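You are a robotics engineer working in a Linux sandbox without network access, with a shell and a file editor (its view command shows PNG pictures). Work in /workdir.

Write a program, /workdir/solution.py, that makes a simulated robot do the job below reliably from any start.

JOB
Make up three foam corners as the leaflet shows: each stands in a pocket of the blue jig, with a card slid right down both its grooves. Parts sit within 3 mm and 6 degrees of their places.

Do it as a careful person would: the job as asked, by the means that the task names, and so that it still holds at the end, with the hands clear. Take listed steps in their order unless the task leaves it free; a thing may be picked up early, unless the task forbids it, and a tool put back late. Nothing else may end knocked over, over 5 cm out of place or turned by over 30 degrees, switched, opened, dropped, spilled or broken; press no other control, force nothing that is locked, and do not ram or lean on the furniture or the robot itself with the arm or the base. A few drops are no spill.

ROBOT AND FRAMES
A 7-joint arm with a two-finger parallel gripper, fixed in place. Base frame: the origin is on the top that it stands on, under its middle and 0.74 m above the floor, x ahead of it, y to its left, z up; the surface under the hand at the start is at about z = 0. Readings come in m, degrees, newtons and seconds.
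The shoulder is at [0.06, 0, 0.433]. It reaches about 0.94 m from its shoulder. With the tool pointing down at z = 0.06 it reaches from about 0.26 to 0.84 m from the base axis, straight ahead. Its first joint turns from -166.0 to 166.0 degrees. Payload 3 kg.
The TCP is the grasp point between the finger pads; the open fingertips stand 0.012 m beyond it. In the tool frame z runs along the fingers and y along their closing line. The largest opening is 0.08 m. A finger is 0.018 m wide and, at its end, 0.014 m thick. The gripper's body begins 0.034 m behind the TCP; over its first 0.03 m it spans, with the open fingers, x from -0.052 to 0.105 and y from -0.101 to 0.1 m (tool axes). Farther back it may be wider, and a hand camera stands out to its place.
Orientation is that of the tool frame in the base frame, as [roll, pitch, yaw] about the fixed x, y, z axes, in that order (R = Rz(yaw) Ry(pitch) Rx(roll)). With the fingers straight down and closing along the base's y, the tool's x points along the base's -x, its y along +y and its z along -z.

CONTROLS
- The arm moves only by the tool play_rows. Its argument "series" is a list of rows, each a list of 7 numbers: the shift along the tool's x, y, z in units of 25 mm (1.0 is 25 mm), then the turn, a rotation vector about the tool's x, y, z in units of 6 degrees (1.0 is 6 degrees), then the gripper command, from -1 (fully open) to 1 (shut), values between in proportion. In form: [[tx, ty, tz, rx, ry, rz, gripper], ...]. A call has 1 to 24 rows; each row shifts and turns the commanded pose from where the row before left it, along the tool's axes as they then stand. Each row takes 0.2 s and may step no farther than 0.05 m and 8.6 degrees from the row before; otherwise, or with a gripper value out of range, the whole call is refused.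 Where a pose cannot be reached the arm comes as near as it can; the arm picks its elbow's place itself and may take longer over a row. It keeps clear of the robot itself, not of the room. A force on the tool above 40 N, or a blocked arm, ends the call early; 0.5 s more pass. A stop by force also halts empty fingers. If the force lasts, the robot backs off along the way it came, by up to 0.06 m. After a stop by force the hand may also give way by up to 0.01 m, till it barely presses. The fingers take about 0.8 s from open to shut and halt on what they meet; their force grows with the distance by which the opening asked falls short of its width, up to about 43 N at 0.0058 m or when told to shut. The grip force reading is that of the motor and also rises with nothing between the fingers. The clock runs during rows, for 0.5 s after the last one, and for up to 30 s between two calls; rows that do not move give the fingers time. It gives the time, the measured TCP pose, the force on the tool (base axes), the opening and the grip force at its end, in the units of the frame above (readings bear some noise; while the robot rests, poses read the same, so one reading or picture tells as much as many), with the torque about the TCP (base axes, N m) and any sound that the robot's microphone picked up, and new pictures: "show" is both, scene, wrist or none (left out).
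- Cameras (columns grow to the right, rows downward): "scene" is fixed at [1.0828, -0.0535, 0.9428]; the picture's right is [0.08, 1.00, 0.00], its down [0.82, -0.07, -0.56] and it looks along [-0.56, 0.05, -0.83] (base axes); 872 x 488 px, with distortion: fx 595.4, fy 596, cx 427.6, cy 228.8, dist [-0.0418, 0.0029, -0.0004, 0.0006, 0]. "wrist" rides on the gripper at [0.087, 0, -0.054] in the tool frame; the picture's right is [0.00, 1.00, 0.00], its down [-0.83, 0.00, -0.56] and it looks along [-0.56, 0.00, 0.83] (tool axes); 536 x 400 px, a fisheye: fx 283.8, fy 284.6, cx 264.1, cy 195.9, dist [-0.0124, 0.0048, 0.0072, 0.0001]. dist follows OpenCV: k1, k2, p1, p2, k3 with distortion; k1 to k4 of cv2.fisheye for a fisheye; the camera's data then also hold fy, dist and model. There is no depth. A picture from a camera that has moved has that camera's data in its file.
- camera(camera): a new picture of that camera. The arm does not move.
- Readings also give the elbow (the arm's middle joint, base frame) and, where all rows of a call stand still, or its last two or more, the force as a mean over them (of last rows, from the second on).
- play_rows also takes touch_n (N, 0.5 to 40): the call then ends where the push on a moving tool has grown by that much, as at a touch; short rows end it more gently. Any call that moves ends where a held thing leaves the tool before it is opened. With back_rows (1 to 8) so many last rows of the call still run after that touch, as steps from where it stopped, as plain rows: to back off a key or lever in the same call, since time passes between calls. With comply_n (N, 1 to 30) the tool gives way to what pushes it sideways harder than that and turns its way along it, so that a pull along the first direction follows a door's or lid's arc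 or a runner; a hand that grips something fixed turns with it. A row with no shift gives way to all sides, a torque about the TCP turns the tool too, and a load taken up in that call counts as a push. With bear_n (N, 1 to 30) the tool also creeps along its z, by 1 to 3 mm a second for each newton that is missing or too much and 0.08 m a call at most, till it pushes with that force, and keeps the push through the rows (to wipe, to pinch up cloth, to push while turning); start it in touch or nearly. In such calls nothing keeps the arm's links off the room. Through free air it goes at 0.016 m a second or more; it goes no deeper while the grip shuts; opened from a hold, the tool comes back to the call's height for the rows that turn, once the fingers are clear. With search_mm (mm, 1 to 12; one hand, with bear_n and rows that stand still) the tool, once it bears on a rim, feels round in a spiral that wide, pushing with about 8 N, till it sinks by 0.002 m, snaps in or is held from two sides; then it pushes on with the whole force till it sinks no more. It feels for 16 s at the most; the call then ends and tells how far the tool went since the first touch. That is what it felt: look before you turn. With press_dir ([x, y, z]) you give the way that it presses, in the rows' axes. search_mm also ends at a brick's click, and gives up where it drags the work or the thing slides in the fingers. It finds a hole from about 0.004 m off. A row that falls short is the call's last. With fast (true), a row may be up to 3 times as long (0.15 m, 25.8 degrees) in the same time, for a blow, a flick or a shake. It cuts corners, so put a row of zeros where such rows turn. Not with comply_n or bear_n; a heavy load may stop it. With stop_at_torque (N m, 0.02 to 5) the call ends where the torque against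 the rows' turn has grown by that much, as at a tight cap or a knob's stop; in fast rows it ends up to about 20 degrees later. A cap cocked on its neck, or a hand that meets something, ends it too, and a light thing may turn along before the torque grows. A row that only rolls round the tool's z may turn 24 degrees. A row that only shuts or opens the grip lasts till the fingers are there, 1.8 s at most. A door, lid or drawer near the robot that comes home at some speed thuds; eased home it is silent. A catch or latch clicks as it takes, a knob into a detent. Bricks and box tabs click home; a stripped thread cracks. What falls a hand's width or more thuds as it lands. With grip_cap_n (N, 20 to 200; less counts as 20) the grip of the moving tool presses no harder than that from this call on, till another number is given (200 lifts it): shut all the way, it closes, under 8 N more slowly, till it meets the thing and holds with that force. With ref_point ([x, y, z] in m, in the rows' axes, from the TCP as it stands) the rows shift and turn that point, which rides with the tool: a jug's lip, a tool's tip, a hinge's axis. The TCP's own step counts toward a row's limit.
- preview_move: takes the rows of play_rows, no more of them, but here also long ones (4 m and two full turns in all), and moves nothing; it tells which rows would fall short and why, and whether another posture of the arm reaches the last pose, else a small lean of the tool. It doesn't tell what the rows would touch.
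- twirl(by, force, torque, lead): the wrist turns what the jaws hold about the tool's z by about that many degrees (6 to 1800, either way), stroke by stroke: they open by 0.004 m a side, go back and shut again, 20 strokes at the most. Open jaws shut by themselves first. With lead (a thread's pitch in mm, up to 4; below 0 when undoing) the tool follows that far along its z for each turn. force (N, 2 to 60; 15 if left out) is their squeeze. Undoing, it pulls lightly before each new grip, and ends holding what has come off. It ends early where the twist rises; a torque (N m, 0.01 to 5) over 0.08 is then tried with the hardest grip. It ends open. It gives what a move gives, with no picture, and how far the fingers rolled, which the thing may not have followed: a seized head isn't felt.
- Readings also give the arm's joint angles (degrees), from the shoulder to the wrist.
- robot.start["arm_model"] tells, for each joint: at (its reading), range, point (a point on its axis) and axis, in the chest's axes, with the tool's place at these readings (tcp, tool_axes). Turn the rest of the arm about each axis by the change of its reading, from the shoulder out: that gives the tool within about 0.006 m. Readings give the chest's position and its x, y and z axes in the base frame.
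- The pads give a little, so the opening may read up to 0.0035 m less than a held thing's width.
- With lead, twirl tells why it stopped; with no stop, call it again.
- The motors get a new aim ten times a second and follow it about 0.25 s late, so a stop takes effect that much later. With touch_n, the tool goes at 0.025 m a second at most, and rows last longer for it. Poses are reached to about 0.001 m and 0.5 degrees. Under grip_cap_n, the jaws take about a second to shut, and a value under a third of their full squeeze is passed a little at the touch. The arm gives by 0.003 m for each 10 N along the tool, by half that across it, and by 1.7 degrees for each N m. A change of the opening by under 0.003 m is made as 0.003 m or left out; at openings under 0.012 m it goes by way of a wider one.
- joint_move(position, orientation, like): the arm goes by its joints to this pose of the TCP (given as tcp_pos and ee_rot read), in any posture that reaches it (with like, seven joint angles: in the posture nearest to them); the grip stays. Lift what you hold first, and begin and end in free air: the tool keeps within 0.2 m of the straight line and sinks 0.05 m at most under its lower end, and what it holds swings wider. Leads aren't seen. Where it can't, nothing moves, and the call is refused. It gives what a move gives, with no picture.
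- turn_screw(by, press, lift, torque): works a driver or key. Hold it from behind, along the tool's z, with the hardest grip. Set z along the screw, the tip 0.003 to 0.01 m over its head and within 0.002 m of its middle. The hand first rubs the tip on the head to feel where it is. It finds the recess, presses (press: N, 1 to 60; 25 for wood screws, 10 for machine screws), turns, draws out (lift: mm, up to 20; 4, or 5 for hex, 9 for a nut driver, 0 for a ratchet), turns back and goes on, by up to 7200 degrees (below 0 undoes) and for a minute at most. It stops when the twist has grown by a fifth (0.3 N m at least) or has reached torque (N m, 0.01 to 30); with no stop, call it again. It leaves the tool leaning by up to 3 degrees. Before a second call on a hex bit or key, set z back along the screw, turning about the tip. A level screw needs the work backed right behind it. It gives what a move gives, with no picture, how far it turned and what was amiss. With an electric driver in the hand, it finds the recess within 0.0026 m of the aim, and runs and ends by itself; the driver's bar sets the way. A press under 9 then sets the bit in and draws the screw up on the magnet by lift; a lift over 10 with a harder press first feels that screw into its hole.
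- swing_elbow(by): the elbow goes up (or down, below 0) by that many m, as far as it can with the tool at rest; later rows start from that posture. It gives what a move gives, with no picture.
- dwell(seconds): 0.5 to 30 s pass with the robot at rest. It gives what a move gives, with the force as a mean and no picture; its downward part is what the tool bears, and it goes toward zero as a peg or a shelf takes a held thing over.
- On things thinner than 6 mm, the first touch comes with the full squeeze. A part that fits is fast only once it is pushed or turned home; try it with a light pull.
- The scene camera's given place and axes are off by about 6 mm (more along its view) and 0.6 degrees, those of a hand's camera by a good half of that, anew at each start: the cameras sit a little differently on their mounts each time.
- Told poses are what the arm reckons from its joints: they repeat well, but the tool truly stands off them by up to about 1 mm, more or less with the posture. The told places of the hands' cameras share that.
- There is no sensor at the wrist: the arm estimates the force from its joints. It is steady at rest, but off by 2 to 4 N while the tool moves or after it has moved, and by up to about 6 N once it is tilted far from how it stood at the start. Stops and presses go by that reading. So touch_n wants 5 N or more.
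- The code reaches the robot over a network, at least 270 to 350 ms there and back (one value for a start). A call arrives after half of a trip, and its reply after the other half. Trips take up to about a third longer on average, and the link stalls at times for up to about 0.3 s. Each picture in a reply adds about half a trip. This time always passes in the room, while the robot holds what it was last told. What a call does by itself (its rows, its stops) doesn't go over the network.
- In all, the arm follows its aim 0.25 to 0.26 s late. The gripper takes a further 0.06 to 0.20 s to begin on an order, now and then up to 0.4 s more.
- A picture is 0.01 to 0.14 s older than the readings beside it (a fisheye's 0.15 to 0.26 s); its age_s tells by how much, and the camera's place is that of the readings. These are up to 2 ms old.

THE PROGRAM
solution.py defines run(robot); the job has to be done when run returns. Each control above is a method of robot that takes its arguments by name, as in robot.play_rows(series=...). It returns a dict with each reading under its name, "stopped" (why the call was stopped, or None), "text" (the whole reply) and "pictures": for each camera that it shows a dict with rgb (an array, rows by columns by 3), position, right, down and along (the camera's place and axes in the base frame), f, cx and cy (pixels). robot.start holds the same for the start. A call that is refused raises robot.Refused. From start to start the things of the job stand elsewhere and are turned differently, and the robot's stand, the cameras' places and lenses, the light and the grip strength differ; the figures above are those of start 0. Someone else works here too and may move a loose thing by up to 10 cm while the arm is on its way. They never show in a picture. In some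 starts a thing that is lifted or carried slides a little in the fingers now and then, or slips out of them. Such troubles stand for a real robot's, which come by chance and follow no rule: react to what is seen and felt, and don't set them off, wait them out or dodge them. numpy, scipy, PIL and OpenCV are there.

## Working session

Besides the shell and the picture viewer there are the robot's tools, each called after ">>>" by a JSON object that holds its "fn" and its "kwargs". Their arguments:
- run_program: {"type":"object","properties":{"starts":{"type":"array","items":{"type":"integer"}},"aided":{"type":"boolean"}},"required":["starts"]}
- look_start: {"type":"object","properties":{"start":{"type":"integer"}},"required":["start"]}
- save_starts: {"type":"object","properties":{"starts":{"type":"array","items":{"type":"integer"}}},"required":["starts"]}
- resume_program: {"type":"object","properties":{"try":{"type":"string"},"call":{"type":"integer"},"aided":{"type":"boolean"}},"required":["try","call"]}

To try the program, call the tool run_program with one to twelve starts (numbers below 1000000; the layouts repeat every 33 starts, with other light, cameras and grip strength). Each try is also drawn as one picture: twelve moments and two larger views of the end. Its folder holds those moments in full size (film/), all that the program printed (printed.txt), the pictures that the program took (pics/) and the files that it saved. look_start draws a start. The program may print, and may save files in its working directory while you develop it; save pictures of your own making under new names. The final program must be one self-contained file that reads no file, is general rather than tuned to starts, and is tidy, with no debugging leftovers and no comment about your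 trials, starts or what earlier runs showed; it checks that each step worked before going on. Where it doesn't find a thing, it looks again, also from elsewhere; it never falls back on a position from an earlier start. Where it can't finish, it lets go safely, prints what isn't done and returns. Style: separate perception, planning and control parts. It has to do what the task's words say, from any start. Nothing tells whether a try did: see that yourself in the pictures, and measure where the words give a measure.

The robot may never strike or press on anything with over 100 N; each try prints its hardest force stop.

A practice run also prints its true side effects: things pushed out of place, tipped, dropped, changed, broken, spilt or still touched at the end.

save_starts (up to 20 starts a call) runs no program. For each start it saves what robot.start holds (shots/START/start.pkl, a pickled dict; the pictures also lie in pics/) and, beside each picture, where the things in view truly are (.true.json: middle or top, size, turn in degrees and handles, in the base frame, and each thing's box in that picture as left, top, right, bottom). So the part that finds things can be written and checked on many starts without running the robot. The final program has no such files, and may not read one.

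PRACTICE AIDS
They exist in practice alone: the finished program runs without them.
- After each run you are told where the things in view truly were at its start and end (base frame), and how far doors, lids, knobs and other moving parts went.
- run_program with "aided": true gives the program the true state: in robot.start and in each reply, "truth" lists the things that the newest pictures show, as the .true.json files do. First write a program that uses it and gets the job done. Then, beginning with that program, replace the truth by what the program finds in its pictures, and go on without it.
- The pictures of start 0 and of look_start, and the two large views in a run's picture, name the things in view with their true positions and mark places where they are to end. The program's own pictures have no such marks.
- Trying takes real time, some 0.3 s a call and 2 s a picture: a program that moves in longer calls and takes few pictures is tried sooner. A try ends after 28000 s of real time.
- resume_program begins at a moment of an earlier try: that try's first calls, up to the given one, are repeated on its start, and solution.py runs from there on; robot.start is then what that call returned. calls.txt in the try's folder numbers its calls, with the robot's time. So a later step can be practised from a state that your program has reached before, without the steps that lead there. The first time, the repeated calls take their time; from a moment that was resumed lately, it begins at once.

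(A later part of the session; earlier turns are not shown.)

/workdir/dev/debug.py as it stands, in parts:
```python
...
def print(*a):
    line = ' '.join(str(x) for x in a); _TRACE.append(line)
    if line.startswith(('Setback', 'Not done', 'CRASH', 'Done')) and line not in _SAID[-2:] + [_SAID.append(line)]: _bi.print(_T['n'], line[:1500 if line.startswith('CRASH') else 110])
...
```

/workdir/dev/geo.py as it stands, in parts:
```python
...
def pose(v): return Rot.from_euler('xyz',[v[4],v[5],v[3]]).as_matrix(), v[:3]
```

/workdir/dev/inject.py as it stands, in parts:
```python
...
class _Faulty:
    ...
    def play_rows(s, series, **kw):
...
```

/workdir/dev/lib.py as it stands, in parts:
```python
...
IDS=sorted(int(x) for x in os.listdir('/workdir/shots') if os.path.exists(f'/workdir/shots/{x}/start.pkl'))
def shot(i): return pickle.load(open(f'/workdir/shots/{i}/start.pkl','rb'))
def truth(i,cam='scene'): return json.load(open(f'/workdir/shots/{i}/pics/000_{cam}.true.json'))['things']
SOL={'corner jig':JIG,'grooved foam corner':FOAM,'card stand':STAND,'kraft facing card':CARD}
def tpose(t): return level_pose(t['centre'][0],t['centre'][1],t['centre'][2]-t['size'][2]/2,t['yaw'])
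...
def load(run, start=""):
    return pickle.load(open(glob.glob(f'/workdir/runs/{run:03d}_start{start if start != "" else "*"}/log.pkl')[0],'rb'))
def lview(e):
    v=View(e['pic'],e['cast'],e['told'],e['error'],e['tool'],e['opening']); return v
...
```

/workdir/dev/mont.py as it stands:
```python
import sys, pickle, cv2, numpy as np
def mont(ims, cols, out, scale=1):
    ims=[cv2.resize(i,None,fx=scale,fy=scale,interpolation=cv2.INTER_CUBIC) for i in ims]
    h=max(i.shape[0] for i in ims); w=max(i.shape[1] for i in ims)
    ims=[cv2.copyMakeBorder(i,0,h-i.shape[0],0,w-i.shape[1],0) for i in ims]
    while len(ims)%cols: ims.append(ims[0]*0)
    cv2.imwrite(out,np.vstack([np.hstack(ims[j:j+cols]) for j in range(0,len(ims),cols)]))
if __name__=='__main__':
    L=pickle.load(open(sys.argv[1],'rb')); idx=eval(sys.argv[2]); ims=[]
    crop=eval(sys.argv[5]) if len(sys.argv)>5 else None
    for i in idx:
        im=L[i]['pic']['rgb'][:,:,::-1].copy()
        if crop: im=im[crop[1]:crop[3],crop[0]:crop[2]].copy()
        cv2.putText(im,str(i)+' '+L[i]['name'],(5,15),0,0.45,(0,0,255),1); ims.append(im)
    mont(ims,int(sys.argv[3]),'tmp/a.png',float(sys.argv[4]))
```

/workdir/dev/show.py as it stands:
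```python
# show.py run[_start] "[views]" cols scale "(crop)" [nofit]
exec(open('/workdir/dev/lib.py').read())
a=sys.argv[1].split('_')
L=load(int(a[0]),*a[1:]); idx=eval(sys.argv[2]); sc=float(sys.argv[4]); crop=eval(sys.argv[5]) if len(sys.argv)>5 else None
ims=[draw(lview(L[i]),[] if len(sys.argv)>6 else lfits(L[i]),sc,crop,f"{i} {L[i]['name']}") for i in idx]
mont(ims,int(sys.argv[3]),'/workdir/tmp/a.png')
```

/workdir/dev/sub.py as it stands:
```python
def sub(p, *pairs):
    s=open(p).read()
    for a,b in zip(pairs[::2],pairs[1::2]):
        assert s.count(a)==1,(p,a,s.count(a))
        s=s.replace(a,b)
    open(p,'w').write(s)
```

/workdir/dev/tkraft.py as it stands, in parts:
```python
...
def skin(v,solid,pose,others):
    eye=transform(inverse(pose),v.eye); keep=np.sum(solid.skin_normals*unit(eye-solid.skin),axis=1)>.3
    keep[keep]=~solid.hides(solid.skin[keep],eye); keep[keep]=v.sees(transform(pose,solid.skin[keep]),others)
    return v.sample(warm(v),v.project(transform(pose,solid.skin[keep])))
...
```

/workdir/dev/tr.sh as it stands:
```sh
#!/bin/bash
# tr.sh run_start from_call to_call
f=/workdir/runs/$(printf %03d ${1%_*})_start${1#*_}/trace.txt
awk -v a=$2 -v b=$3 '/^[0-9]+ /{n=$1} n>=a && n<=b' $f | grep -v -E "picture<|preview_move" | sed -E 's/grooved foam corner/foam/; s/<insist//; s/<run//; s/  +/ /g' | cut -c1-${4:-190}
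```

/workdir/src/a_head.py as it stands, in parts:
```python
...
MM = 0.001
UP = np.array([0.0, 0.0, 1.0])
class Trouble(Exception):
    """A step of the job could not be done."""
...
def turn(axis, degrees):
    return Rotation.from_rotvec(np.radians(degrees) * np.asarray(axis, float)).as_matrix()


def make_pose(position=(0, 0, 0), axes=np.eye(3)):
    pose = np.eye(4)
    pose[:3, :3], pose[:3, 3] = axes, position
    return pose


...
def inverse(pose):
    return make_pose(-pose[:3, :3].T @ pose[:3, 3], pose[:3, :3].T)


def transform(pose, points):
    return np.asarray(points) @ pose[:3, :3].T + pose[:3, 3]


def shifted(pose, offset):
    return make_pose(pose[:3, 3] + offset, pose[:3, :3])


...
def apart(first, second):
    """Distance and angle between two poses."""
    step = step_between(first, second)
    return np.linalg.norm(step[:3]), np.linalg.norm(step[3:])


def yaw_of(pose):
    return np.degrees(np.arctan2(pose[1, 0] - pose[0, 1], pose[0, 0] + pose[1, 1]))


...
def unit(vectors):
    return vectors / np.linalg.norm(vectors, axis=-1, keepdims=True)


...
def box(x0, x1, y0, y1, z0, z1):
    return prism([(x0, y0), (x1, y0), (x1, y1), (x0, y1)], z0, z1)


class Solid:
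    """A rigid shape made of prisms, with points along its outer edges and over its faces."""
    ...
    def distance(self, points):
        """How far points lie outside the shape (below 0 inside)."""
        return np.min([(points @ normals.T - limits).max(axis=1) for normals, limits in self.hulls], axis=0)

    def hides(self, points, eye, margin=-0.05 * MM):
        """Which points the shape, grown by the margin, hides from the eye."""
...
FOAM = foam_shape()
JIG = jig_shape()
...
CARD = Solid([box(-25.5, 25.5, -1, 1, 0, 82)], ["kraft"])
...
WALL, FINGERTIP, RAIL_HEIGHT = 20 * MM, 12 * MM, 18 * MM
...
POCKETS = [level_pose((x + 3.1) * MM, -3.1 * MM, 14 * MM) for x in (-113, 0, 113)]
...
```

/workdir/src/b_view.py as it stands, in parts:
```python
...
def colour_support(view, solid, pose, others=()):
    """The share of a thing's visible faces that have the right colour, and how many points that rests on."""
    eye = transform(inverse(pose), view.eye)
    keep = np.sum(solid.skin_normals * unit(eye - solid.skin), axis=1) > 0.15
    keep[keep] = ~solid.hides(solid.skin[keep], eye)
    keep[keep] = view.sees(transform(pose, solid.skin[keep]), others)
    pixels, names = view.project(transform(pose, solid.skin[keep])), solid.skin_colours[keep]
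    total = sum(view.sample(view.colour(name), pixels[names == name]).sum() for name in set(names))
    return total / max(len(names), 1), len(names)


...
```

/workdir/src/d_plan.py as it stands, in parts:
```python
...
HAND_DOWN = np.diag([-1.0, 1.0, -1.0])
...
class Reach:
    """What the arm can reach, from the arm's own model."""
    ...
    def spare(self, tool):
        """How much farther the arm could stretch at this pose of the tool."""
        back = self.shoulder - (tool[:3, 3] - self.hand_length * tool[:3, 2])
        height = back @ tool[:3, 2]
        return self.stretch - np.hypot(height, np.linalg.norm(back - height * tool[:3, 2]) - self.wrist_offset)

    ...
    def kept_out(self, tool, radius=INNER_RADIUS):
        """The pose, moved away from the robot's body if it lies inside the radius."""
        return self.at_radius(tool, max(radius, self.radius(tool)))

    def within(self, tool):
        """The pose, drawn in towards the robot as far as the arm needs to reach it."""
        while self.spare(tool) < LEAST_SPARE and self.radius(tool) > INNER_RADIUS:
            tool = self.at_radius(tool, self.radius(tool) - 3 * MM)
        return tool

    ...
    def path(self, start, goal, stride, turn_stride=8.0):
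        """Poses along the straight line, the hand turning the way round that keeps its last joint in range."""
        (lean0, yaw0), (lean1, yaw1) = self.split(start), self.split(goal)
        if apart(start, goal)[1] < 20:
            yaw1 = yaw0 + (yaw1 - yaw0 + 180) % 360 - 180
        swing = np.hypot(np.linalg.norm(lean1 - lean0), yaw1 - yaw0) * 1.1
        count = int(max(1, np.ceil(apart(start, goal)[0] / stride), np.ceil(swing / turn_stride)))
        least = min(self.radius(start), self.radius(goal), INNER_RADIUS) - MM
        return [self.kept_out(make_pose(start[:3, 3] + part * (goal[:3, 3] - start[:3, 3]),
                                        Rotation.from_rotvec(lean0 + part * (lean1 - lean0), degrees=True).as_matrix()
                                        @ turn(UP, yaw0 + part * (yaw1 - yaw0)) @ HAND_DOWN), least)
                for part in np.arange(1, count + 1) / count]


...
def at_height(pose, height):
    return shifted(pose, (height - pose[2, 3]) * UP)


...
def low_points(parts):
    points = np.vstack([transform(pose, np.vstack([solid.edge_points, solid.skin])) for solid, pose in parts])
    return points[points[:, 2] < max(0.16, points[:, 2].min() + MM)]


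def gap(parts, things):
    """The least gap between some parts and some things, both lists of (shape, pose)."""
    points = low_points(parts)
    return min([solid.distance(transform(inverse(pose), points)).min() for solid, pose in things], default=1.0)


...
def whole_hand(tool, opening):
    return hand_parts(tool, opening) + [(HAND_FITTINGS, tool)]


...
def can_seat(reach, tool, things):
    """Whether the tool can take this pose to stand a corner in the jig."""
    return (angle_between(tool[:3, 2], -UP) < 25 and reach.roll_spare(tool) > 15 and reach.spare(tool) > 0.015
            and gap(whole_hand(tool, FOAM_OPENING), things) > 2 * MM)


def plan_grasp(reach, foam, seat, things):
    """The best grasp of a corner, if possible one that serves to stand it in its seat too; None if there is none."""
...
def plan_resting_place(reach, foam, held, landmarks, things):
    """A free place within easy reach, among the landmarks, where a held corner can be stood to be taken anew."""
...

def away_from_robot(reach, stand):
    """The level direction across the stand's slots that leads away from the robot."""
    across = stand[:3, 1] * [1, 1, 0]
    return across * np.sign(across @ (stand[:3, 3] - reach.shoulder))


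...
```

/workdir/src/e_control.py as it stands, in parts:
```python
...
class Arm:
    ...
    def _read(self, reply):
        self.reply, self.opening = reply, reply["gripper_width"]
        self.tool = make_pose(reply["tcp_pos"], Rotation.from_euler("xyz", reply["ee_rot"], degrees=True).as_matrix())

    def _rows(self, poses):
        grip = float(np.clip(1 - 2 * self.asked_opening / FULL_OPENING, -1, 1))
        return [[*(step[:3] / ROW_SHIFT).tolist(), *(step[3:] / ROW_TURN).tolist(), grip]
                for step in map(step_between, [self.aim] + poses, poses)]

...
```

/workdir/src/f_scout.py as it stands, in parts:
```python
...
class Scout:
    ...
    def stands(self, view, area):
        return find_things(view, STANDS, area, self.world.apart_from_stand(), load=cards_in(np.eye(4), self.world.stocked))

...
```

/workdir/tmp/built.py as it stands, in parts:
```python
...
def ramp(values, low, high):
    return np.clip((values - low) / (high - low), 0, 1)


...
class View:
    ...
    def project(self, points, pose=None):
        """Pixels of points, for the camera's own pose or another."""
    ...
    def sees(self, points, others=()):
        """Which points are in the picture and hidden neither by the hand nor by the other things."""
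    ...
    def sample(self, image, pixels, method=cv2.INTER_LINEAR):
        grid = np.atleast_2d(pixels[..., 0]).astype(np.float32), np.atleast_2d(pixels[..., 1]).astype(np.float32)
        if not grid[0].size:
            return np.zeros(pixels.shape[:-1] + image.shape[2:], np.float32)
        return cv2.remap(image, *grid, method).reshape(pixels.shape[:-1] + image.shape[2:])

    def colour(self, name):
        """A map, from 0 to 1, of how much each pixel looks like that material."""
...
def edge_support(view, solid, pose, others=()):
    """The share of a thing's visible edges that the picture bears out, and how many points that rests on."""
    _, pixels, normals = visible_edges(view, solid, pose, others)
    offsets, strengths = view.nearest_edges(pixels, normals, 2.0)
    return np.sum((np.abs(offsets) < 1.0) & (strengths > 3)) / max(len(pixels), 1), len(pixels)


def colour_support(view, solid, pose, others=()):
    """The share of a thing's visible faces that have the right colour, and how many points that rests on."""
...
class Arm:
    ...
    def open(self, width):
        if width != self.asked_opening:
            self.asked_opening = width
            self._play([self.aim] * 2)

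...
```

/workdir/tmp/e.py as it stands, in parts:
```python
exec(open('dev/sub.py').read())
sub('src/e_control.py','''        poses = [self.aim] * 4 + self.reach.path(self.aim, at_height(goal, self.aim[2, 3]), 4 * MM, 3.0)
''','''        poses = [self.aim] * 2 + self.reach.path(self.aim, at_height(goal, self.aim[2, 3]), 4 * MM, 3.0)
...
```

```bash
cd /workdir; dev/tr.sh 29_14 90 125 200; echo; dev/tr.sh 29_15 24 40 200; tail -22 runs/029_start15/trace.txt | cut -c1-150 | tail -14
```

```text
90 197s feel<face_wall<advance n9 p[539.4 283.7 128.7] r[179.9, 0.5, -130.2] w1.5 F[-0.7, -1.5, 0.9] q[ 27 33 3 124 -4 23 -17] 
91 199s open<release<face_wall n2 p[539.4 283.7 128.7] r[179.9, 0.5, -130.2] w10.6 F[-1.0, -1.0, 0.9] q[ 27 33 3 124 -4 23 -17] 
92 200s move<release<face_wall n3 p[539.3 283.2 174.4] r[179.9, 0.5, -130.3] w10.6 F[-0.6, -0.7, 0.8] q[ 26 26 4 126 -3 28 -17] 
93 205s move<travel<look_at n18 p[539.8 349.1 190. ] r[179.9, 5.8, 114.5] w10.6 F[-0.2, -2.1, 0.1] q[ 57 31 -20 117 8 36 99] 
94 206s travel<look_at<inspect n0 p[539.9 349.3 189.9] r[179.9, 5.8, 114.6] w10.6 F[-0.1, -2.3, 0.3] q[ 57 31 -20 117 8 36 98] out of reach, approached as far as the arm can: row 1
 VIEW 22 wrist
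 locate corner jig (428.7 357.4 -1.0 y139.7 t0.0) merit 0.91 moved [ 0.1 -0.3 -1. ] [ 0. 0. -0.] err [-0.3 0.4 -1. ] -0.3
 locate foam (514.1 288.9 13.1 y139.8 t0.1) merit 0.82 moved [-0.2 0.6 0.1] [-0. 0. 0.1] err [-1. -0.1 -0.9] -0.2
 OFFSET 0 [0.5 0.2 0.1] [-0. 0. 0.] {1: 1, 0: 1}
96 212s move<travel<look_at n19 p[632.1 331.9 319.4] r[-179.9, -4.2, -149.7] w10.6 F[-1.3, -1.8, 0.0] q[38 28 -9 95 5 61 -3] 
 VIEW 23 wrist
 find foam (746.9 400.3 6.1 y92.2 t0.8) merit 0.89 err [ 1.3 -1. 0.1] -0.8 1.3s
 find foam (870.5 260.5 5.6 y118.9 t0.3) merit 0.88 err [ 0.3 -2.7 -0.4] -0.1 1.3s
 grasp ((0, -1, np.float64(0.056), 0, 0), 'spare 28.9')
98 217s open<grip_corner<pick_corner n2 p[632.2 331.9 319.8] r[-179.9, -4.1, -149.9] w46.4 F[-1.3, -1.7, 0.1] q[38 28 -9 95 5 61 -3] 
99 220s move<travel<grip_corner n12 p[709.6 409. 145.4] r[-179.5, 0.3, -87.7] w46.4 F[-1.4, -0.6, -0.2] q[ 30 62 3 64 -4 54 -59] 
 VIEW 24 wrist
 locate foam (745.1 404.3 6.1 y92.0 t0.3) merit 0.06 moved [4.1 1.7 0. ] [ 1. 0.3 -0.3] err [0.3 3.3 0.1] -1.0
Setback: the corner isn't where it was.
101 223s move<withdraw n5 p[709.1 408.7 184.6] r[-179.6, 0.3, -87.8] w46.4 F[-1.1, -1.0, 0.6] q[ 30 58 4 66 -4 56 -58] 
102 224s move<travel<withdraw n3 p[708.8 408.9 224. ] r[-179.6, 0.3, -87.7] w46.4 F[-1.1, -1.2, 0.2] q[ 30 54 4 66 -4 59 -58] 
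103 228s move<travel<look_at n13 p[631.7 332.1 320.6] r[-179.9, -3.9, -149.8] w46.4 F[-0.2, -1.3, 0.0] q[37 28 -8 95 4 61 -2] 
 VIEW 25 wrist
 find foam (746.5 400.3 6.3 y92.5 t0.6) merit 0.91 err [ 1.1 -1. 0.3] -0.5 1.2s
 find foam (870.9 260.4 5.7 y118.9 t0.4) merit 0.90 err [ 0.5 -2.6 -0.3] -0.1 1.2s
 grasp ((0, -1, np.float64(0.056), 0, 0), 'spare 28.5')
105 233s move<travel<grip_corner n12 p[710.2 408.9 145.6] r[-179.6, 0.5, -87.8] w46.4 F[-0.6, -0.9, 0.4] q[ 29 62 5 64 -5 54 -58] 
 VIEW 26 wrist
 locate foam (745.0 404.6 6.3 y92.0 t0.5) merit 0.06 moved [ 4.4 1.3 -0. ] [ 0.8 0. -0.5] err [0.3 3.4 0.3] -1.0
Setback: the corner isn't where it was.
107 237s move<withdraw n5 p[709.3 409.2 184.7] r[-179.7, 0.5, -87.8] w46.4 F[-0.7, -1.2, -0.7] q[ 29 58 5 66 -5 56 -58] 
108 238s move<travel<withdraw n3 p[710.2 408.9 225.3] r[-179.6, 0.5, -87.8] w46.4 F[-0.2, -0.6, -0.5] q[ 30 54 3 66 -3 60 -59] 
109 242s move<travel<look_at n13 p[632.4 332.5 320. ] r[-179.8, -4.3, -149.8] w46.4 F[-1.8, -1.3, 0.7] q[35 28 -6 94 3 62 -2] 
 VIEW 27 wrist
 find foam (747.0 400.3 6.2 y92.5 t0.7) merit 0.92 err [ 1.5 -1.1 0.2] -0.5 1.1s
 find foam (871.2 260.6 5.7 y118.9 t0.4) merit 0.85 err [ 0.9 -2.6 -0.3] -0.1 1.1s
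 grasp ((0, -1, np.float64(0.056), 0, 0), 'spare 28.4')
111 247s move<travel<grip_corner n12 p[710.4 409.5 145.2] r[-179.3, 0.4, -87.3] w46.4 F[-0.8, -0.8, -0.8] q[ 30 62 4 64 -5 54 -58] 
 VIEW 28 wrist
 locate foam (745.2 400.7 5.7 y92.7 t0.4) merit 0.00 moved [ 0.5 1.8 -0.5] [0.8 0. 0.2] err [ 0.4 -0.6 -0.3] -0.3
Setback: the corner isn't where it was.
113 250s move<withdraw n4 p[709.6 409.4 184.3] r[-179.4, 0.4, -87.4] w46.4 F[-0.4, -1.6, -0.2] q[ 29 58 5 66 -5 56 -58] 
114 252s move<travel<withdraw n3 p[709.9 409.4 224.1] r[-179.4, 0.4, -87.4] w46.4 F[-0.1, -1.4, -0.1] q[ 29 54 5 66 -5 59 -58] 
115 255s move<travel<look_at n13 p[632.7 332.3 320.1] r[-180.0, -4.2, -149.8] w46.4 F[-2.5, -1.1, -0.4] q[36 28 -6 95 3 61 -2] 
 VIEW 29 wrist
 find foam (746.6 400.5 6.4 y92.4 t0.7) merit 0.89 err [ 1.1 -0.9 0.4] -0.6 1.1s
 find foam (870.6 260.6 6.0 y118.9 t0.4) merit 0.87 err [ 0.2 -2.4 -0. ] -0.1 1.1s
 grasp ((0, -1, np.float64(0.056), 0, 0), 'spare 28.9')
117 261s move<travel<grip_corner n12 p[709.9 408.3 145.1] r[-179.5, 0.5, -87.5] w46.4 F[-0.2, -0.8, -0.1] q[ 29 62 5 64 -6 54 -58] 
 VIEW 30 wrist
 locate foam (745.1 404.7 6.2 y91.8 t0.4) merit 0.07 moved [ 4.3 1.4 -0.3] [ 0.9 0.1 -0.5] err [0.3 3.5 0.2] -1.2
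Setback: the corner isn't where it was.
119 264s move<withdraw n4 p[709.7 408.2 184.5] r[-179.6, 0.5, -87.6] w46.4 F[-0.1, 0.2, -1.1] q[ 28 58 6 66 -6 56 -58] 
120 266s move<travel<withdraw n3 p[710. 408.9 225.2] r[-179.5, 0.5, -87.6] w46.4 F[-1.3, -0.8, 0.0] q[ 28 54 6 66 -6 59 -58] 
121 269s move<travel<look_at n13 p[631.3 333.3 320.2] r[-179.8, -4.3, -150.1] w46.4 F[-1.7, -1.2, 0.2] q[35 28 -5 95 3 61 -1] 
 VIEW 31 wrist
 find foam (746.8 400.2 6.3 y92.5 t0.6) merit 0.90 err [ 1.3 -1. 0.3] -0.5 1.1s
 find foam (871.4 260.3 5.7 y118.9 t0.5) merit 0.85 err [ 0.9 -2.7 -0.3] -0.1 1.1s
 grasp ((0, -1, np.float64(0.056), 0, 0), 'spare 28.4')
123 275s move<travel<grip_corner n12 p[709.5 409.2 145.1] r[-179.4, 0.3, -87.4] w46.4 F[-1.4, -1.4, -0.6] q[ 28 62 6 64 -7 54 -58] 
 VIEW 32 wrist
 locate foam (745.0 400.3 5.8 y92.6 t0.4) merit 0.00 moved [ 0.2 1.8 -0.5] [ 0.9 -0.1 0.1] err [ 0.2 -0.9 -0.2] -0.4
Setback: the corner isn't where it was.
125 278s move<withdraw n5 p[709.6 409.5 184.3] r[-179.5, 0.3, -87.4] w46.4 F[-1.1, -1.3, -0.9] q[ 28 58 7 65 -7 56 -58] 

24 62s move<grip_corner<pick_corner n1 p[755.6 272.8 130.5] r[-179.9, 0.2, -95.4] w46.1 F[1.2, 0.0, -0.3] q[ 12 60 14 71 -15 50 -56] 
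25 65s feel<grip_corner<pick_corner n9 p[755.5 273.5 95. ] r[-179.9, 0.2, -95.4] w46.1 F[0.0, -0.3, -0.5] q[ 12 64 13 69 -16 48 -56] 
26 66s pinch<take<grip_corner n2 p[755.5 273.3 95.1] r[-179.9, 0.2, -95.5] w19.6 F[0.0, -0.5, -0.5] q[ 12 64 13 69 -16 48 -56] 
27 68s move<pick_corner<seat_corner n2 p[754.8 272.6 114.5] r[-179.9, 0.2, -95.5] w19.6 F[-0.1, -1.5, -2.4] q[ 12 62 13 70 -15 49 -56] 
28 70s move<pick_corner<seat_corner n5 p[754.9 272.8 225.2] r[-179.9, 0.2, -95.5] w19.6 F[0.0, -0.6, -2.1] q[ 11 50 15 74 -14 57 -56] 
 VIEW 9 wrist
 locate foam (721.5 288.2 135.4 y-96.2 t0.3) merit 0.81 moved [-0.8 -0.1 -0.8] [-0.2 -0.4 -0.8] err [ 0.5 1.5 -0.6] -1.2
30 73s move<travel<seat_corner n12 p[589.3 357.4 225.2] r[179.9, 0.2, -77.9] w0.0 F[0.3, -0.7, -1.1] q[ 14 33 22 107 -17 44 -58] STOP stopped in row 5: the held thing left the tool; the commanded pose
Setback DROP foam [589. 357. 225.]
Setback: stopped in row 5: the held thing left the tool; the commanded pose is now the measured one.
31 74s travel<withdraw n0 p[589.3 357.3 225.1] r[179.8, 0.2, -78.0] w0.0 F[0.9, -1.5, 0.1] q[ 27 31 8 107 -6 42 -65] out of reach, approached as far as the arm can: row 1
32 78s move<travel<look_at n16 p[721.9 224.1 319.2] r[179.8, -4.4, -161.3] w0.0 F[0.7, -2.6, -1.0] q[25 36 -8 83 5 66 -3] 
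 VIEW 10 wrist
 find foam (847.5 268.9 5.8 y176.7 t0.1) merit 0.88 err [ 1.5 -1.2 -0.2] -0.3 1.4s
 find foam (804.7 405.1 5.9 y86.7 t0.5) merit 0.87 err [ 2.2 -0.1 -0.1] -0.3 1.4s
 find foam (710.1 323.0 6.3 y16.2 t1.4) merit 0.53 err [-2.9 -6.8 5.2] 89.2 1.4s
 grasp ((0, 1, np.float64(0.056), -10, 0), 'spare 15.0')
34 83s open<grip_corner<pick_corner n2 p[721.7 224. 320. ] r[179.8, -4.3, -161.1] w46.4 F[1.3, -0.1, -0.9] q[25 36 -8 83 5 66 -3] 
35 85s move<travel<grip_corner n8 p[826.2 234.6 144.3] r[-180.0, 10.1, 176.7] w46.4 F[0.4, -0.4, 1.1] q[ 24 66 -11 61 8 45 19] 
 VIEW 11 wrist
 locate foam (847.3 270.0 6.2 y176.8 t0.3) merit 0.91 moved [ 0.3 -1.1 0.4] [-0.1 0.2 0.1] err [ 1.1 -0.2 0.2] -0.2
37 88s move<grip_corner<pick_corner n1 p[828. 235.3 129.8] r[179.9, 10.3, 176.7] w46.4 F[-0.2, -1.7, 0.6] q[ 24 68 -10 59 8 44 19] 
38 91s feel<grip_corner<pick_corner n9 p[834.3 234.8 94.5] r[179.9, 10.3, 176.7] w46.4 F[1.2, -0.8, 1.5] q[ 23 75 -10 51 8 45 19] 
39 92s pinch<take<grip_corner n2 p[834.4 234.9 94.8] r[179.9, 10.3, 176.7] w19.6 F[1.2, -0.9, 1.6] q[ 23 75 -10 51 8 45 19] 
40 94s move<pick_corner<seat_corner n3 p[834.1 234.7 114.6] r[179.9, 10.3, 176.7] w19.6 F[0.9, -1.1, -0.3] q[ 23 72 -10 54 8 46 19] 
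  File "solution.py", line 1237, in move
    stop = self._play(poses)
  File "solution.py", line 1222, in _play
    self._read(self.robot.play_rows(series=self._rows(part), **options))
               ~~~~~~~~~~~~~~~~~~~~^^^^^^^^^^^^^^^^^^^^^^^^^^^^^^^^^^^^
  File "solution.py", line 1990, in call
    rep = getattr(s.r, name)(**kw); _T['n'] += 1; _T['time'] = rep.get('time', _T['time'])
           ~~~~~~~~~~~~^^
Refused: row 10 steps farther than a row can; nothing moved
```

View /workdir/runs/029_start15/film.png

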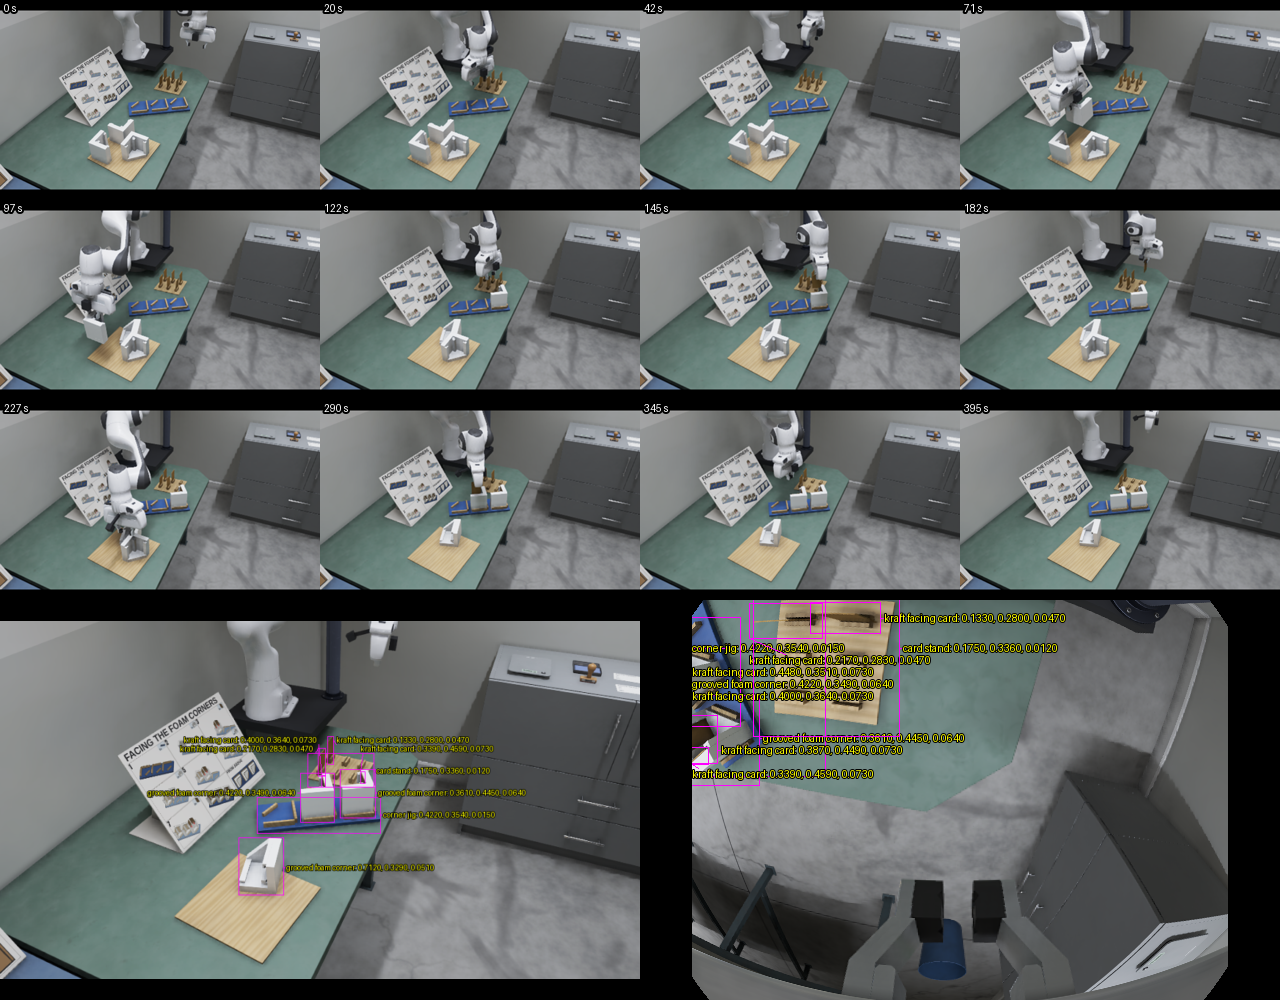

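```bash
cd /workdir; python3 dev/show.py 29_14 "[23,24,28]" 3 1 None; python3 - <<'EOF'
exec(open('/workdir/dev/lib.py').read())
L=load(29,14)
for i in (24,28):
    v=lview(L[i]); f=L[i]['fits'][0]
    oth=[(SOL[n],p) for n,p in f['others']]
    print(edge_support(v,FOAM,f['pose'],oth),colour_support(v,FOAM,f['pose'],oth),len(FOAM.edge_points), v.cast)
    pts=v.project(transform(f['pose'],np.array([[0,45,50],[0,35,100],[-45,0,50]])*MM)); print(pts, v.sample(v.image,pts))
EOF
```

```text
(np.float64(0.6286472148541115), 377) (np.float64(0.34026707639885756), 233) 799 [ 0.05  0.   -0.05]
[[277.18 177.84]
 [256.07 239.51]
 [189.85 100.99]] [[111.94 107.56 100.04]
 [164.31 158.71 152.87]
 [180.5  158.75 126.46]]
(np.float64(0.9526462395543176), 359) (np.float64(0.26048082015665863), 235) 799 [ 0.05  0.   -0.05]
[[279.11 169.82]
 [257.86 229.8 ]
 [190.75  91.78]] [[127.35 120.45 112.56]
 [148.36 143.16 136.55]
 [175.99 154.54 122.69]]
```

View /workdir/tmp/a.png

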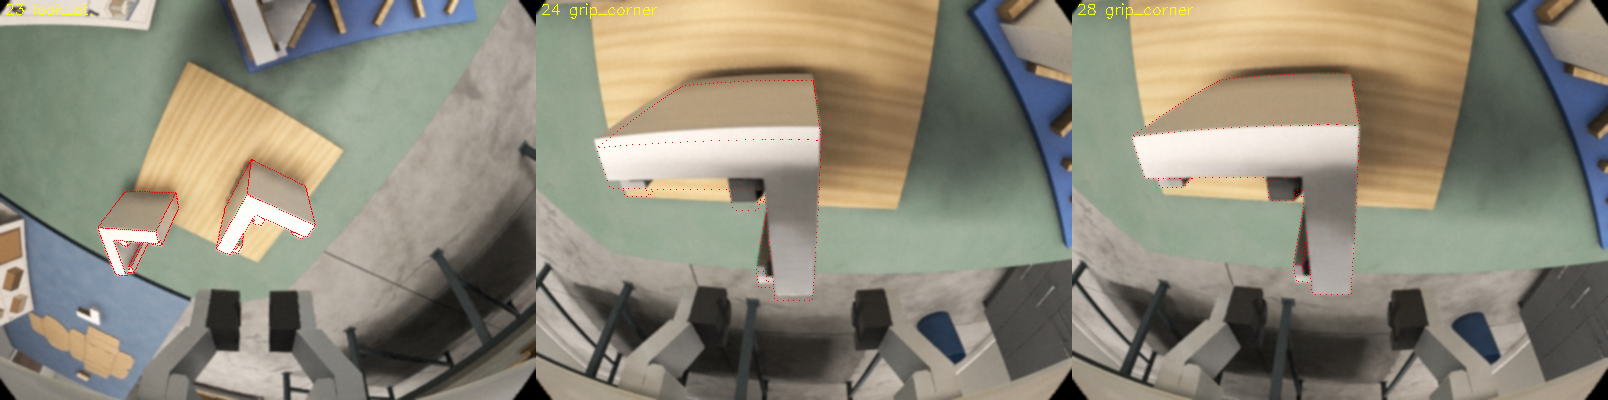

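```bash
cd /workdir; cat > dev/twhite.py <<'EOF'
exec(open('/workdir/dev/lib.py').read())
def cs_up(view, solid, pose, others=()):
    eye = transform(inverse(pose), view.eye)
    keep = np.sum(solid.skin_normals * unit(eye - solid.skin), axis=1) > 0.15
    keep &= solid.skin_normals @ pose[2,:3] > 0.5
    keep[keep] = ~solid.hides(solid.skin[keep], eye)
    keep[keep] = view.sees(transform(pose, solid.skin[keep]), others)
    pixels = view.project(transform(pose, solid.skin[keep]))
    return view.sample(view.colour('white'), pixels).sum() / max(len(pixels), 1), len(pixels)
rows=[]
for p in sorted(glob.glob('/workdir/runs/0[12]9_*/log.pkl')):
    L=pickle.load(open(p,'rb'))
    for i,e in enumerate(L):
        fs=[f for f in e['fits'] if f['name']=='grooved foam corner']
        if not fs or not e['truth']: continue
        v=lview(e)
        for f in fs:
            oth=[(SOL[n],q) for n,q in f['others'] if n]
            c=transform(f['pose'],FOAM.middle)
            ts=[t for t in e['truth'] if 'foam' in t['name']]
            good=any(np.linalg.norm(c-t['centre'])<(0.008 if e['error'] is not None else 0.025) and abs((yaw_of(f['pose'])-t['yaw']+180)%360-180)<8 for t in ts)
            rows.append((p[14:25],i,e['name'],good,edge_support(v,FOAM,f['pose'],oth)[0],colour_support(v,FOAM,f['pose'],oth)[0],*cs_up(v,FOAM,f['pose'],oth)))
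g=[r for r in rows if r[3]]; b=[r for r in rows if not r[3]]
print(len(g),len(b))
for k in (4,5,6,7): print(k,np.percentile([r[k] for r in g],[0,1,5,25,50]))
for r in sorted(g,key=lambda r:r[6])[:6]: print(r[:4],np.array(r[4:]))
print('bad')
for r in sorted(b,key=lambda r:-r[4]*ramp(r[6],.3,.7))[:14]: print(r[:4],np.array(r[4:]))
EOF
python3 dev/twhite.py
```

```text
978 76
4 [0.59 0.69 0.75 0.81 0.86]
5 [0.26 0.26 0.68 0.95 0.98]
6 [0.86 0.9  0.93 1.   1.  ]
7 [14. 28. 43. 51. 65.]
('019_start2/', 44, 'look_with_load', True) [ 0.77  0.85  0.86 44.  ]
('029_start15', 29, 'look_with_load', True) [ 0.75  0.82  0.88 43.  ]
('029_start15', 30, 'look_with_load', True) [ 0.74  0.82  0.89 43.  ]
('019_start7/', 0, 'survey', True) [ 0.93  0.85  0.89 47.  ]
('019_start1/', 106, 'look_at', True) [ 0.82  0.6   0.89 71.  ]
('019_start1/', 34, 'look_with_load', True) [ 0.88  0.71  0.9  81.  ]
bad
('019_start7/', 24, 'look_at', False) [ 0.76  0.97  0.87 34.  ]
('019_start9/', 0, 'survey', False) [ 0.72  0.83  1.   50.  ]
('019_start11', 0, 'survey', False) [ 0.62  0.97  0.94 48.  ]
('029_start15', 41, 'look_at', False) [ 0.62  0.95  0.94 93.  ]
('029_start15', 40, 'look_at', False) [ 0.6   0.96  0.91 63.  ]
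('029_start8/', 30, 'look_at', False) [ 0.59  1.    1.   47.  ]
('029_start15', 25, 'look_at', False) [ 0.59  0.96  0.94 71.  ]
('019_start1/', 0, 'survey', False) [ 0.59  0.9   0.69 48.  ]
('029_start1/', 0, 'survey', False) [ 0.59  0.9   0.69 48.  ]
('019_start7/', 24, 'look_at', False) [ 0.57  0.97  0.96 58.  ]
('029_start5/', 7, 'look_at', False) [ 0.56  0.92  0.94 71.  ]
('029_start5/', 0, 'survey', False) [ 0.56  0.88  0.78 48.  ]
('019_start5/', 0, 'survey', False) [ 0.56  0.88  0.78 48.  ]
('019_start10', 7, 'look_at', False) [ 0.54  0.72  0.85 58.  ]
```

```bash
cd /workdir; python3 - <<'EOF'
exec(open('dev/sub.py').read())
sub('src/b_view.py',
'''    """The share of a thing's visible faces that have the right colour, and how many points that rests on."""
    eye = transform(inverse(pose), view.eye)
    keep = np.sum(solid.skin_normals * unit(eye - solid.skin), axis=1) > 0.15
''','''    """The share of a thing's visible faces that have the right colour, and how many points that rests on.

    Of foam only the upper faces count, since its sides take on the tint of what is near.
    """
    eye = transform(inverse(pose), view.eye)
    keep = np.sum(solid.skin_normals * unit(eye - solid.skin), axis=1) > 0.15
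    if solid is FOAM:
        keep &= solid.skin_normals @ pose[2, :3] > 0.5
''')
sub('src/d_plan.py',
'''        return [self.kept_out(make_pose(start[:3, 3] + part * (goal[:3, 3] - start[:3, 3]),
                                        Rotation.from_rotvec(lean0 + part * (lean1 - lean0), degrees=True).as_matrix()
                                        @ turn(UP, yaw0 + part * (yaw1 - yaw0)) @ HAND_DOWN), least)
                for part in np.arange(1, count + 1) / count]
''','''
        def pose_at(part):
            lean = Rotation.from_rotvec(lean0 + part * (lean1 - lean0), degrees=True).as_matrix()
            axes = lean @ turn(UP, yaw0 + part * (yaw1 - yaw0)) @ HAND_DOWN
            return self.kept_out(make_pose(start[:3, 3] + part * (goal[:3, 3] - start[:3, 3]), axes), least)

        for count in range(count, 10 * count):
            poses = [pose_at(part) for part in np.arange(1, count + 1) / count]
            if max(np.linalg.norm((a - b)[:3, 3]) for a, b in zip(poses, [start] + poses)) < 1.15 * stride:
                break
        return poses
''',
'''def away_from_robot(reach, stand):''','''def plan_low_route(reach, start, goal, held, things):
    """Poses of the tool that carry a corner round the tall things; they end short of the goal where that can't be.

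    The corner keeps to the stretch of table between the things, where nothing else stands.
    """
    tall = [thing for thing in things if thing[0] in (FOAM, CARD)]
    load = [(FOAM, start @ held), (FOAM, goal @ held)]
    bounds = cv2.convexHull(np.float32([p for solid, pose in things + load for p in transform(pose, solid.corners)[:, :2]]))
    points = transform(inverse(start), low_points([load[0], *whole_hand(start, WALL)])[::5])

    def room(poses):
        cloud = np.vstack([transform(pose, points) for pose in poses])
        return min([solid.distance(transform(inverse(pose), cloud)).min() for solid, pose in tall], default=1.0)

    def free(first, last):
        poses = reach.path(first, last, 15 * MM)
        middles = [transform(pose @ held, FOAM.middle)[:2] for pose in poses]
        return (all(cv2.pointPolygonTest(bounds, middle.tolist(), True) > 0.02 for middle in middles)
                and all(reach.spare(pose) > 0 for pose in poses) and all(room([pose]) > least for pose in poses))

    least = min(12 * MM, room([start, goal]) - MM)
    shifts = [np.zeros(3)] + [turn(UP, yaw)[:, 0] * length for length in (0.06, 0.12) for yaw in range(0, 360, 30)]
    outs, ins = ([pose for pose in (shifted(end, shift) for shift in shifts) if free(end, pose)] for end in (start, goal))
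    routes = sorted(itertools.product(outs, ins),
                    key=lambda route: sum(apart(*leg)[0] for leg in zip((start, *route), (*route, goal))))
    for route in routes[:60]:
        if free(*route):
            return [*route, goal]
    return [min(outs + [start], key=lambda pose: apart(pose, goal)[0])]


def away_from_robot(reach, stand):''')
sub('src/e_control.py',
'''            self._read(self.robot.play_rows(series=self._rows(part), **options))
''','''            try:
                self._read(self.robot.play_rows(series=self._rows(part), **options))
            except self.robot.Refused as refusal:
                raise Trouble(f"the arm refused a move ({refusal})") from None
''')
EOF
cat dev/tplan.py | head -40; python3 -c "
exec(open('/workdir/dev/lib.py').read())
for t in truth(0): print({k:v for k,v in t.items() if k!='box'})" | cut -c1-200 | sed -n '1,3p;10,14p'
```

```text
exec(open('dev/lib.py').read())
import time
for i in IDS:
    d=shot(i); R=Reach(d); T=truth(i); jig=[tpose(t) for t in T if t['name']=='corner jig'][0]
    F=sorted([tpose(t) for t in T if t['name']=='grooved foam corner'],key=R.radius); s=f'{i:2d}'; t0=time.time()
    for k,f in enumerate(F):
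        things=[(FOAM,p) for p in F[k+1:]]+[(JIG,jig)]+[(FOAM,jig@POCKETS[j]) for j in range(k)]
        g=plan_grasp(R,f,jig@POCKETS[k],things)
        if not g: s+=' | NONE'; continue
        D=can_seat(R,jig@POCKETS[k]@inverse(g.held),things)
        c=g.choice; s+=' | w%d s%2d u%d p%3d k%3d %s sp%3.0f r%.2f'%(c[0],c[1],c[2]*1e3,c[3],c[4],'D' if D else 'R',R.spare(f@g.tool)*1e3,R.radius(jig@POCKETS[k]@inverse(g.held)))
        if not D:
            p=plan_resting_place(R,f,g.held,F+[jig],things); s+=' rest'+('NONE' if p is None else '%.0f'%(apart(p,f)[0]*1e3))
    print(s,'%.1fs'%(time.time()-t0))
{'name': 'corner jig', 'centre': [0.474, -0.057, 0.015], 'size': [0.345, 0.12, 0.03], 'yaw': 8.0, 'tilt': 0, 'foot_top_z': [0.0, 0.03]}
{'name': 'grooved foam corner', 'centre': [0.734, -0.375, 0.056], 'size': [0.09, 0.09, 0.1], 'yaw': 153.0, 'tilt': 0, 'foot_top_z': [0.006, 0.106]}
{'name': 'kraft facing card', 'centre': [0.361, 0.125, 0.047], 'size': [0.051, 0.002, 0.082], 'yaw': 135.0, 'tilt': 2, 'foot_top_z': [0.006, 0.088]}
{'name': 'kraft facing card', 'centre': [0.222, 0.104, 0.047], 'size': [0.051, 0.002, 0.082], 'yaw': 135.0, 'tilt': 2, 'foot_top_z': [0.006, 0.088]}
{'name': 'corner leaflet', 'centre': [0.289, -0.316, 0.133], 'size': [0.42, 0.193, 0.265], 'yaw': 141.0, 'tilt': 0, 'foot_top_z': [0.0, 0.265]}
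{'name': 'corner board', 'centre': [0.712, -0.289, 0.003], 'size': [0.245, 0.245, 0.006], 'yaw': 149.0, 'tilt': 0, 'foot_top_z': [0.0, 0.006]}
{'name': 'card stand', 'centre': [0.291, 0.115, 0.012], 'size': [0.17, 0.17, 0.024], 'yaw': 135.0, 'tilt': 0, 'foot_top_z': [0.0, 0.024]}
```

```bash
cd /workdir; cat > dev/tlow.py <<'EOF'
exec(open('dev/lib.py').read())
import time
LOW=0.048
nlow=ntot=0; worst=1
for i in IDS:
    d=shot(i); R=Reach(d); T=truth(i); jig=[tpose(t) for t in T if t['name']=='corner jig'][0]
    leaf=[(Solid([box(*(np.array([-t['size'][0],t['size'][0],-t['size'][1],t['size'][1]])*500),0,265)],edge_gap=.05,skin_gap=.1),tpose(t)) for t in T if 'leaflet' in t['name']]
    st=[(SOL[t['name']],tpose(t)) for t in T if t['name'] in ('card stand','kraft facing card')]
    F=sorted([tpose(t) for t in T if t['name']=='grooved foam corner'],key=R.radius); s=f'{i:2d}'
    for k,f in enumerate(F):
        things=[(FOAM,p) for p in F[k+1:]]+[(JIG,jig)]+[(FOAM,jig@POCKETS[j]) for j in range(k)]+st
        g=plan_grasp(R,f,jig@POCKETS[k],things)
        if not g: s+=' | NONE'; continue
        D=can_seat(R,jig@POCKETS[k]@inverse(g.held),things)
        place=jig@POCKETS[k] if D else plan_resting_place(R,f,g.held,F+[jig],things)
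        start=R.within(shifted(f@g.tool,(LOW-0.006)*UP)); goal=at_height(place,LOW)@inverse(g.held); t0=time.time()
        way=plan_low_route(R,start,goal,g.held,things); dt=time.time()-t0
        poses=[p for a,b in zip([start]+way,way) for p in R.path(a,b,.015)]
        lg=min(gap([(FOAM,p@g.held)],leaf) for p in poses) if leaf else 1; worst=min(worst,lg)
        low=way[-1] is goal; nlow+=low; ntot+=1
        s+=' | %s %s len%3.0f/%3.0f leaf%4.0f %.1fs'%('D' if D else 'R','low ' if low else 'HOP ',1e3*sum(apart(a,b)[0] for a,b in zip([start]+way,way)),1e3*apart(start,goal)[0],lg*1e3,dt)
    print(s)
print(nlow,ntot,worst)
EOF
python3 dev/tlow.py
```

```text
 0 | D low  len406/406 leaf  65 0.2s | D low  len287/287 leaf 158 0.2s | D low  len409/409 leaf 105 0.1s
 1 | D low  len343/343 leaf1000 0.3s | D low  len331/331 leaf1000 0.2s | D low  len307/306 leaf1000 0.1s
 2 | D low  len222/222 leaf  62 0.3s | D low  len296/296 leaf 175 0.2s | D low  len450/441 leaf  92 0.2s
 4 | D low  len269/268 leaf  94 0.2s | D low  len309/301 leaf 112 0.3s | D low  len442/430 leaf   7 0.2s
 5 | D low  len226/226 leaf  71 0.2s | D HOP  len120/422 leaf  64 0.7s | D low  len394/370 leaf 227 0.2s
 6 | D low  len297/286 leaf 113 0.2s | D low  len328/312 leaf 143 0.3s | R low  len131/131 leaf 139 0.2s
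 7 | D low  len200/200 leaf1000 0.2s | D HOP  len120/397 leaf1000 0.7s | D low  len442/393 leaf1000 0.2s
 8 | D low  len320/320 leaf 182 0.2s | D low  len354/354 leaf 165 0.2s | D low  len426/407 leaf  84 0.2s
 9 | D low  len295/295 leaf  74 0.2s | D low  len427/427 leaf 149 0.2s | R low  len128/128 leaf 272 0.1s
10 | D low  len328/328 leaf  70 0.2s | D low  len321/321 leaf  72 0.2s | D low  len297/277 leaf  58 0.2s
11 | D low  len322/322 leaf  65 0.2s | D low  len426/426 leaf 151 0.2s | D low  len342/342 leaf 282 0.1s
12 | D low  len294/294 leaf  78 0.3s | R low  len142/142 leaf  86 0.2s | R low  len149/149 leaf 219 0.2s
13 | D low  len207/207 leaf1000 0.2s | D HOP  len120/403 leaf1000 0.7s | D HOP  len120/459 leaf1000 0.3s
14 | D low  len233/233 leaf  73 0.2s | D low  len328/319 leaf 173 0.3s | D HOP  len120/546 leaf 111 0.5s
15 | D low  len402/402 leaf1000 0.2s | D low  len401/396 leaf1000 0.2s | D low  len291/291 leaf1000 0.1s
16 | D low  len225/225 leaf1000 0.3s | R low  len131/131 leaf1000 0.2s | D low  len305/305 leaf1000 0.1s
17 | D low  len207/207 leaf1000 0.2s | R low  len 70/ 70 leaf1000 0.2s | R low  len102/102 leaf1000 0.1s
18 | D low  len353/353 leaf1000 0.2s | D low  len357/357 leaf1000 0.2s | D low  len258/258 leaf1000 0.1s
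19 | D low  len312/312 leaf  84 0.2s | D low  len277/277 leaf 168 0.2s | D low  len374/374 leaf  98 0.1s
20 | D low  len258/258 leaf1000 0.2s | D low  len544/442 leaf1000 0.5s | D low  len405/375 leaf1000 0.2s
21 | D low  len279/279 leaf 140 0.3s | D low  len312/242 leaf 143 0.4s | D low  len397/385 leaf  54 0.2s
22 | D low  len317/317 leaf  78 0.2s | D low  len335/335 leaf 187 0.2s | R low  len105/105 leaf 126 0.2s
23 | D low  len340/340 leaf 121 0.2s | R low  len123/123 leaf 214 0.3s | D low  len287/287 leaf  61 0.2s
24 | D low  len403/403 leaf  61 0.3s | D low  len351/351 leaf 125 0.2s | D low  len366/366 leaf  53 0.1s
25 | D low  len315/315 leaf  66 0.2s | D low  len434/434 leaf 105 0.2s | D low  len289/289 leaf 270 0.1s
26 | D low  len206/206 leaf  95 0.2s | D low  len393/343 leaf 177 0.3s | D HOP  len120/556 leaf 123 0.3s
27 | D low  len219/219 leaf 142 0.2s | D HOP  len120/321 leaf 209 0.5s | R low  len103/103 leaf 161 0.1s
28 | D low  len207/207 leaf1000 0.2s | D HOP  len120/404 leaf1000 0.7s | R low  len 70/ 70 leaf1000 0.1s
29 | D low  len202/202 leaf 141 0.2s | D HOP  len120/322 leaf 245 0.5s | D HOP  len120/489 leaf 128 0.6s
30 | D low  len195/195 leaf 112 0.2s | D low  len401/341 leaf 173 0.2s | D HOP  len120/504 leaf 105 0.3s
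31 | D low  len360/360 leaf1000 0.2s | D low  len405/405 leaf1000 0.2s | D HOP  len120/382 leaf1000 0.6s
32 | D low  len332/332 leaf1000 0.3s | D low  len403/403 leaf1000 0.2s | D low  len336/336 leaf1000 0.1s
36 | D low  len358/358 leaf 129 0.3s | D low  len340/340 leaf 128 0.2s | D low  len328/324 leaf  97 0.2s
87 99 0.00704483139503545
```

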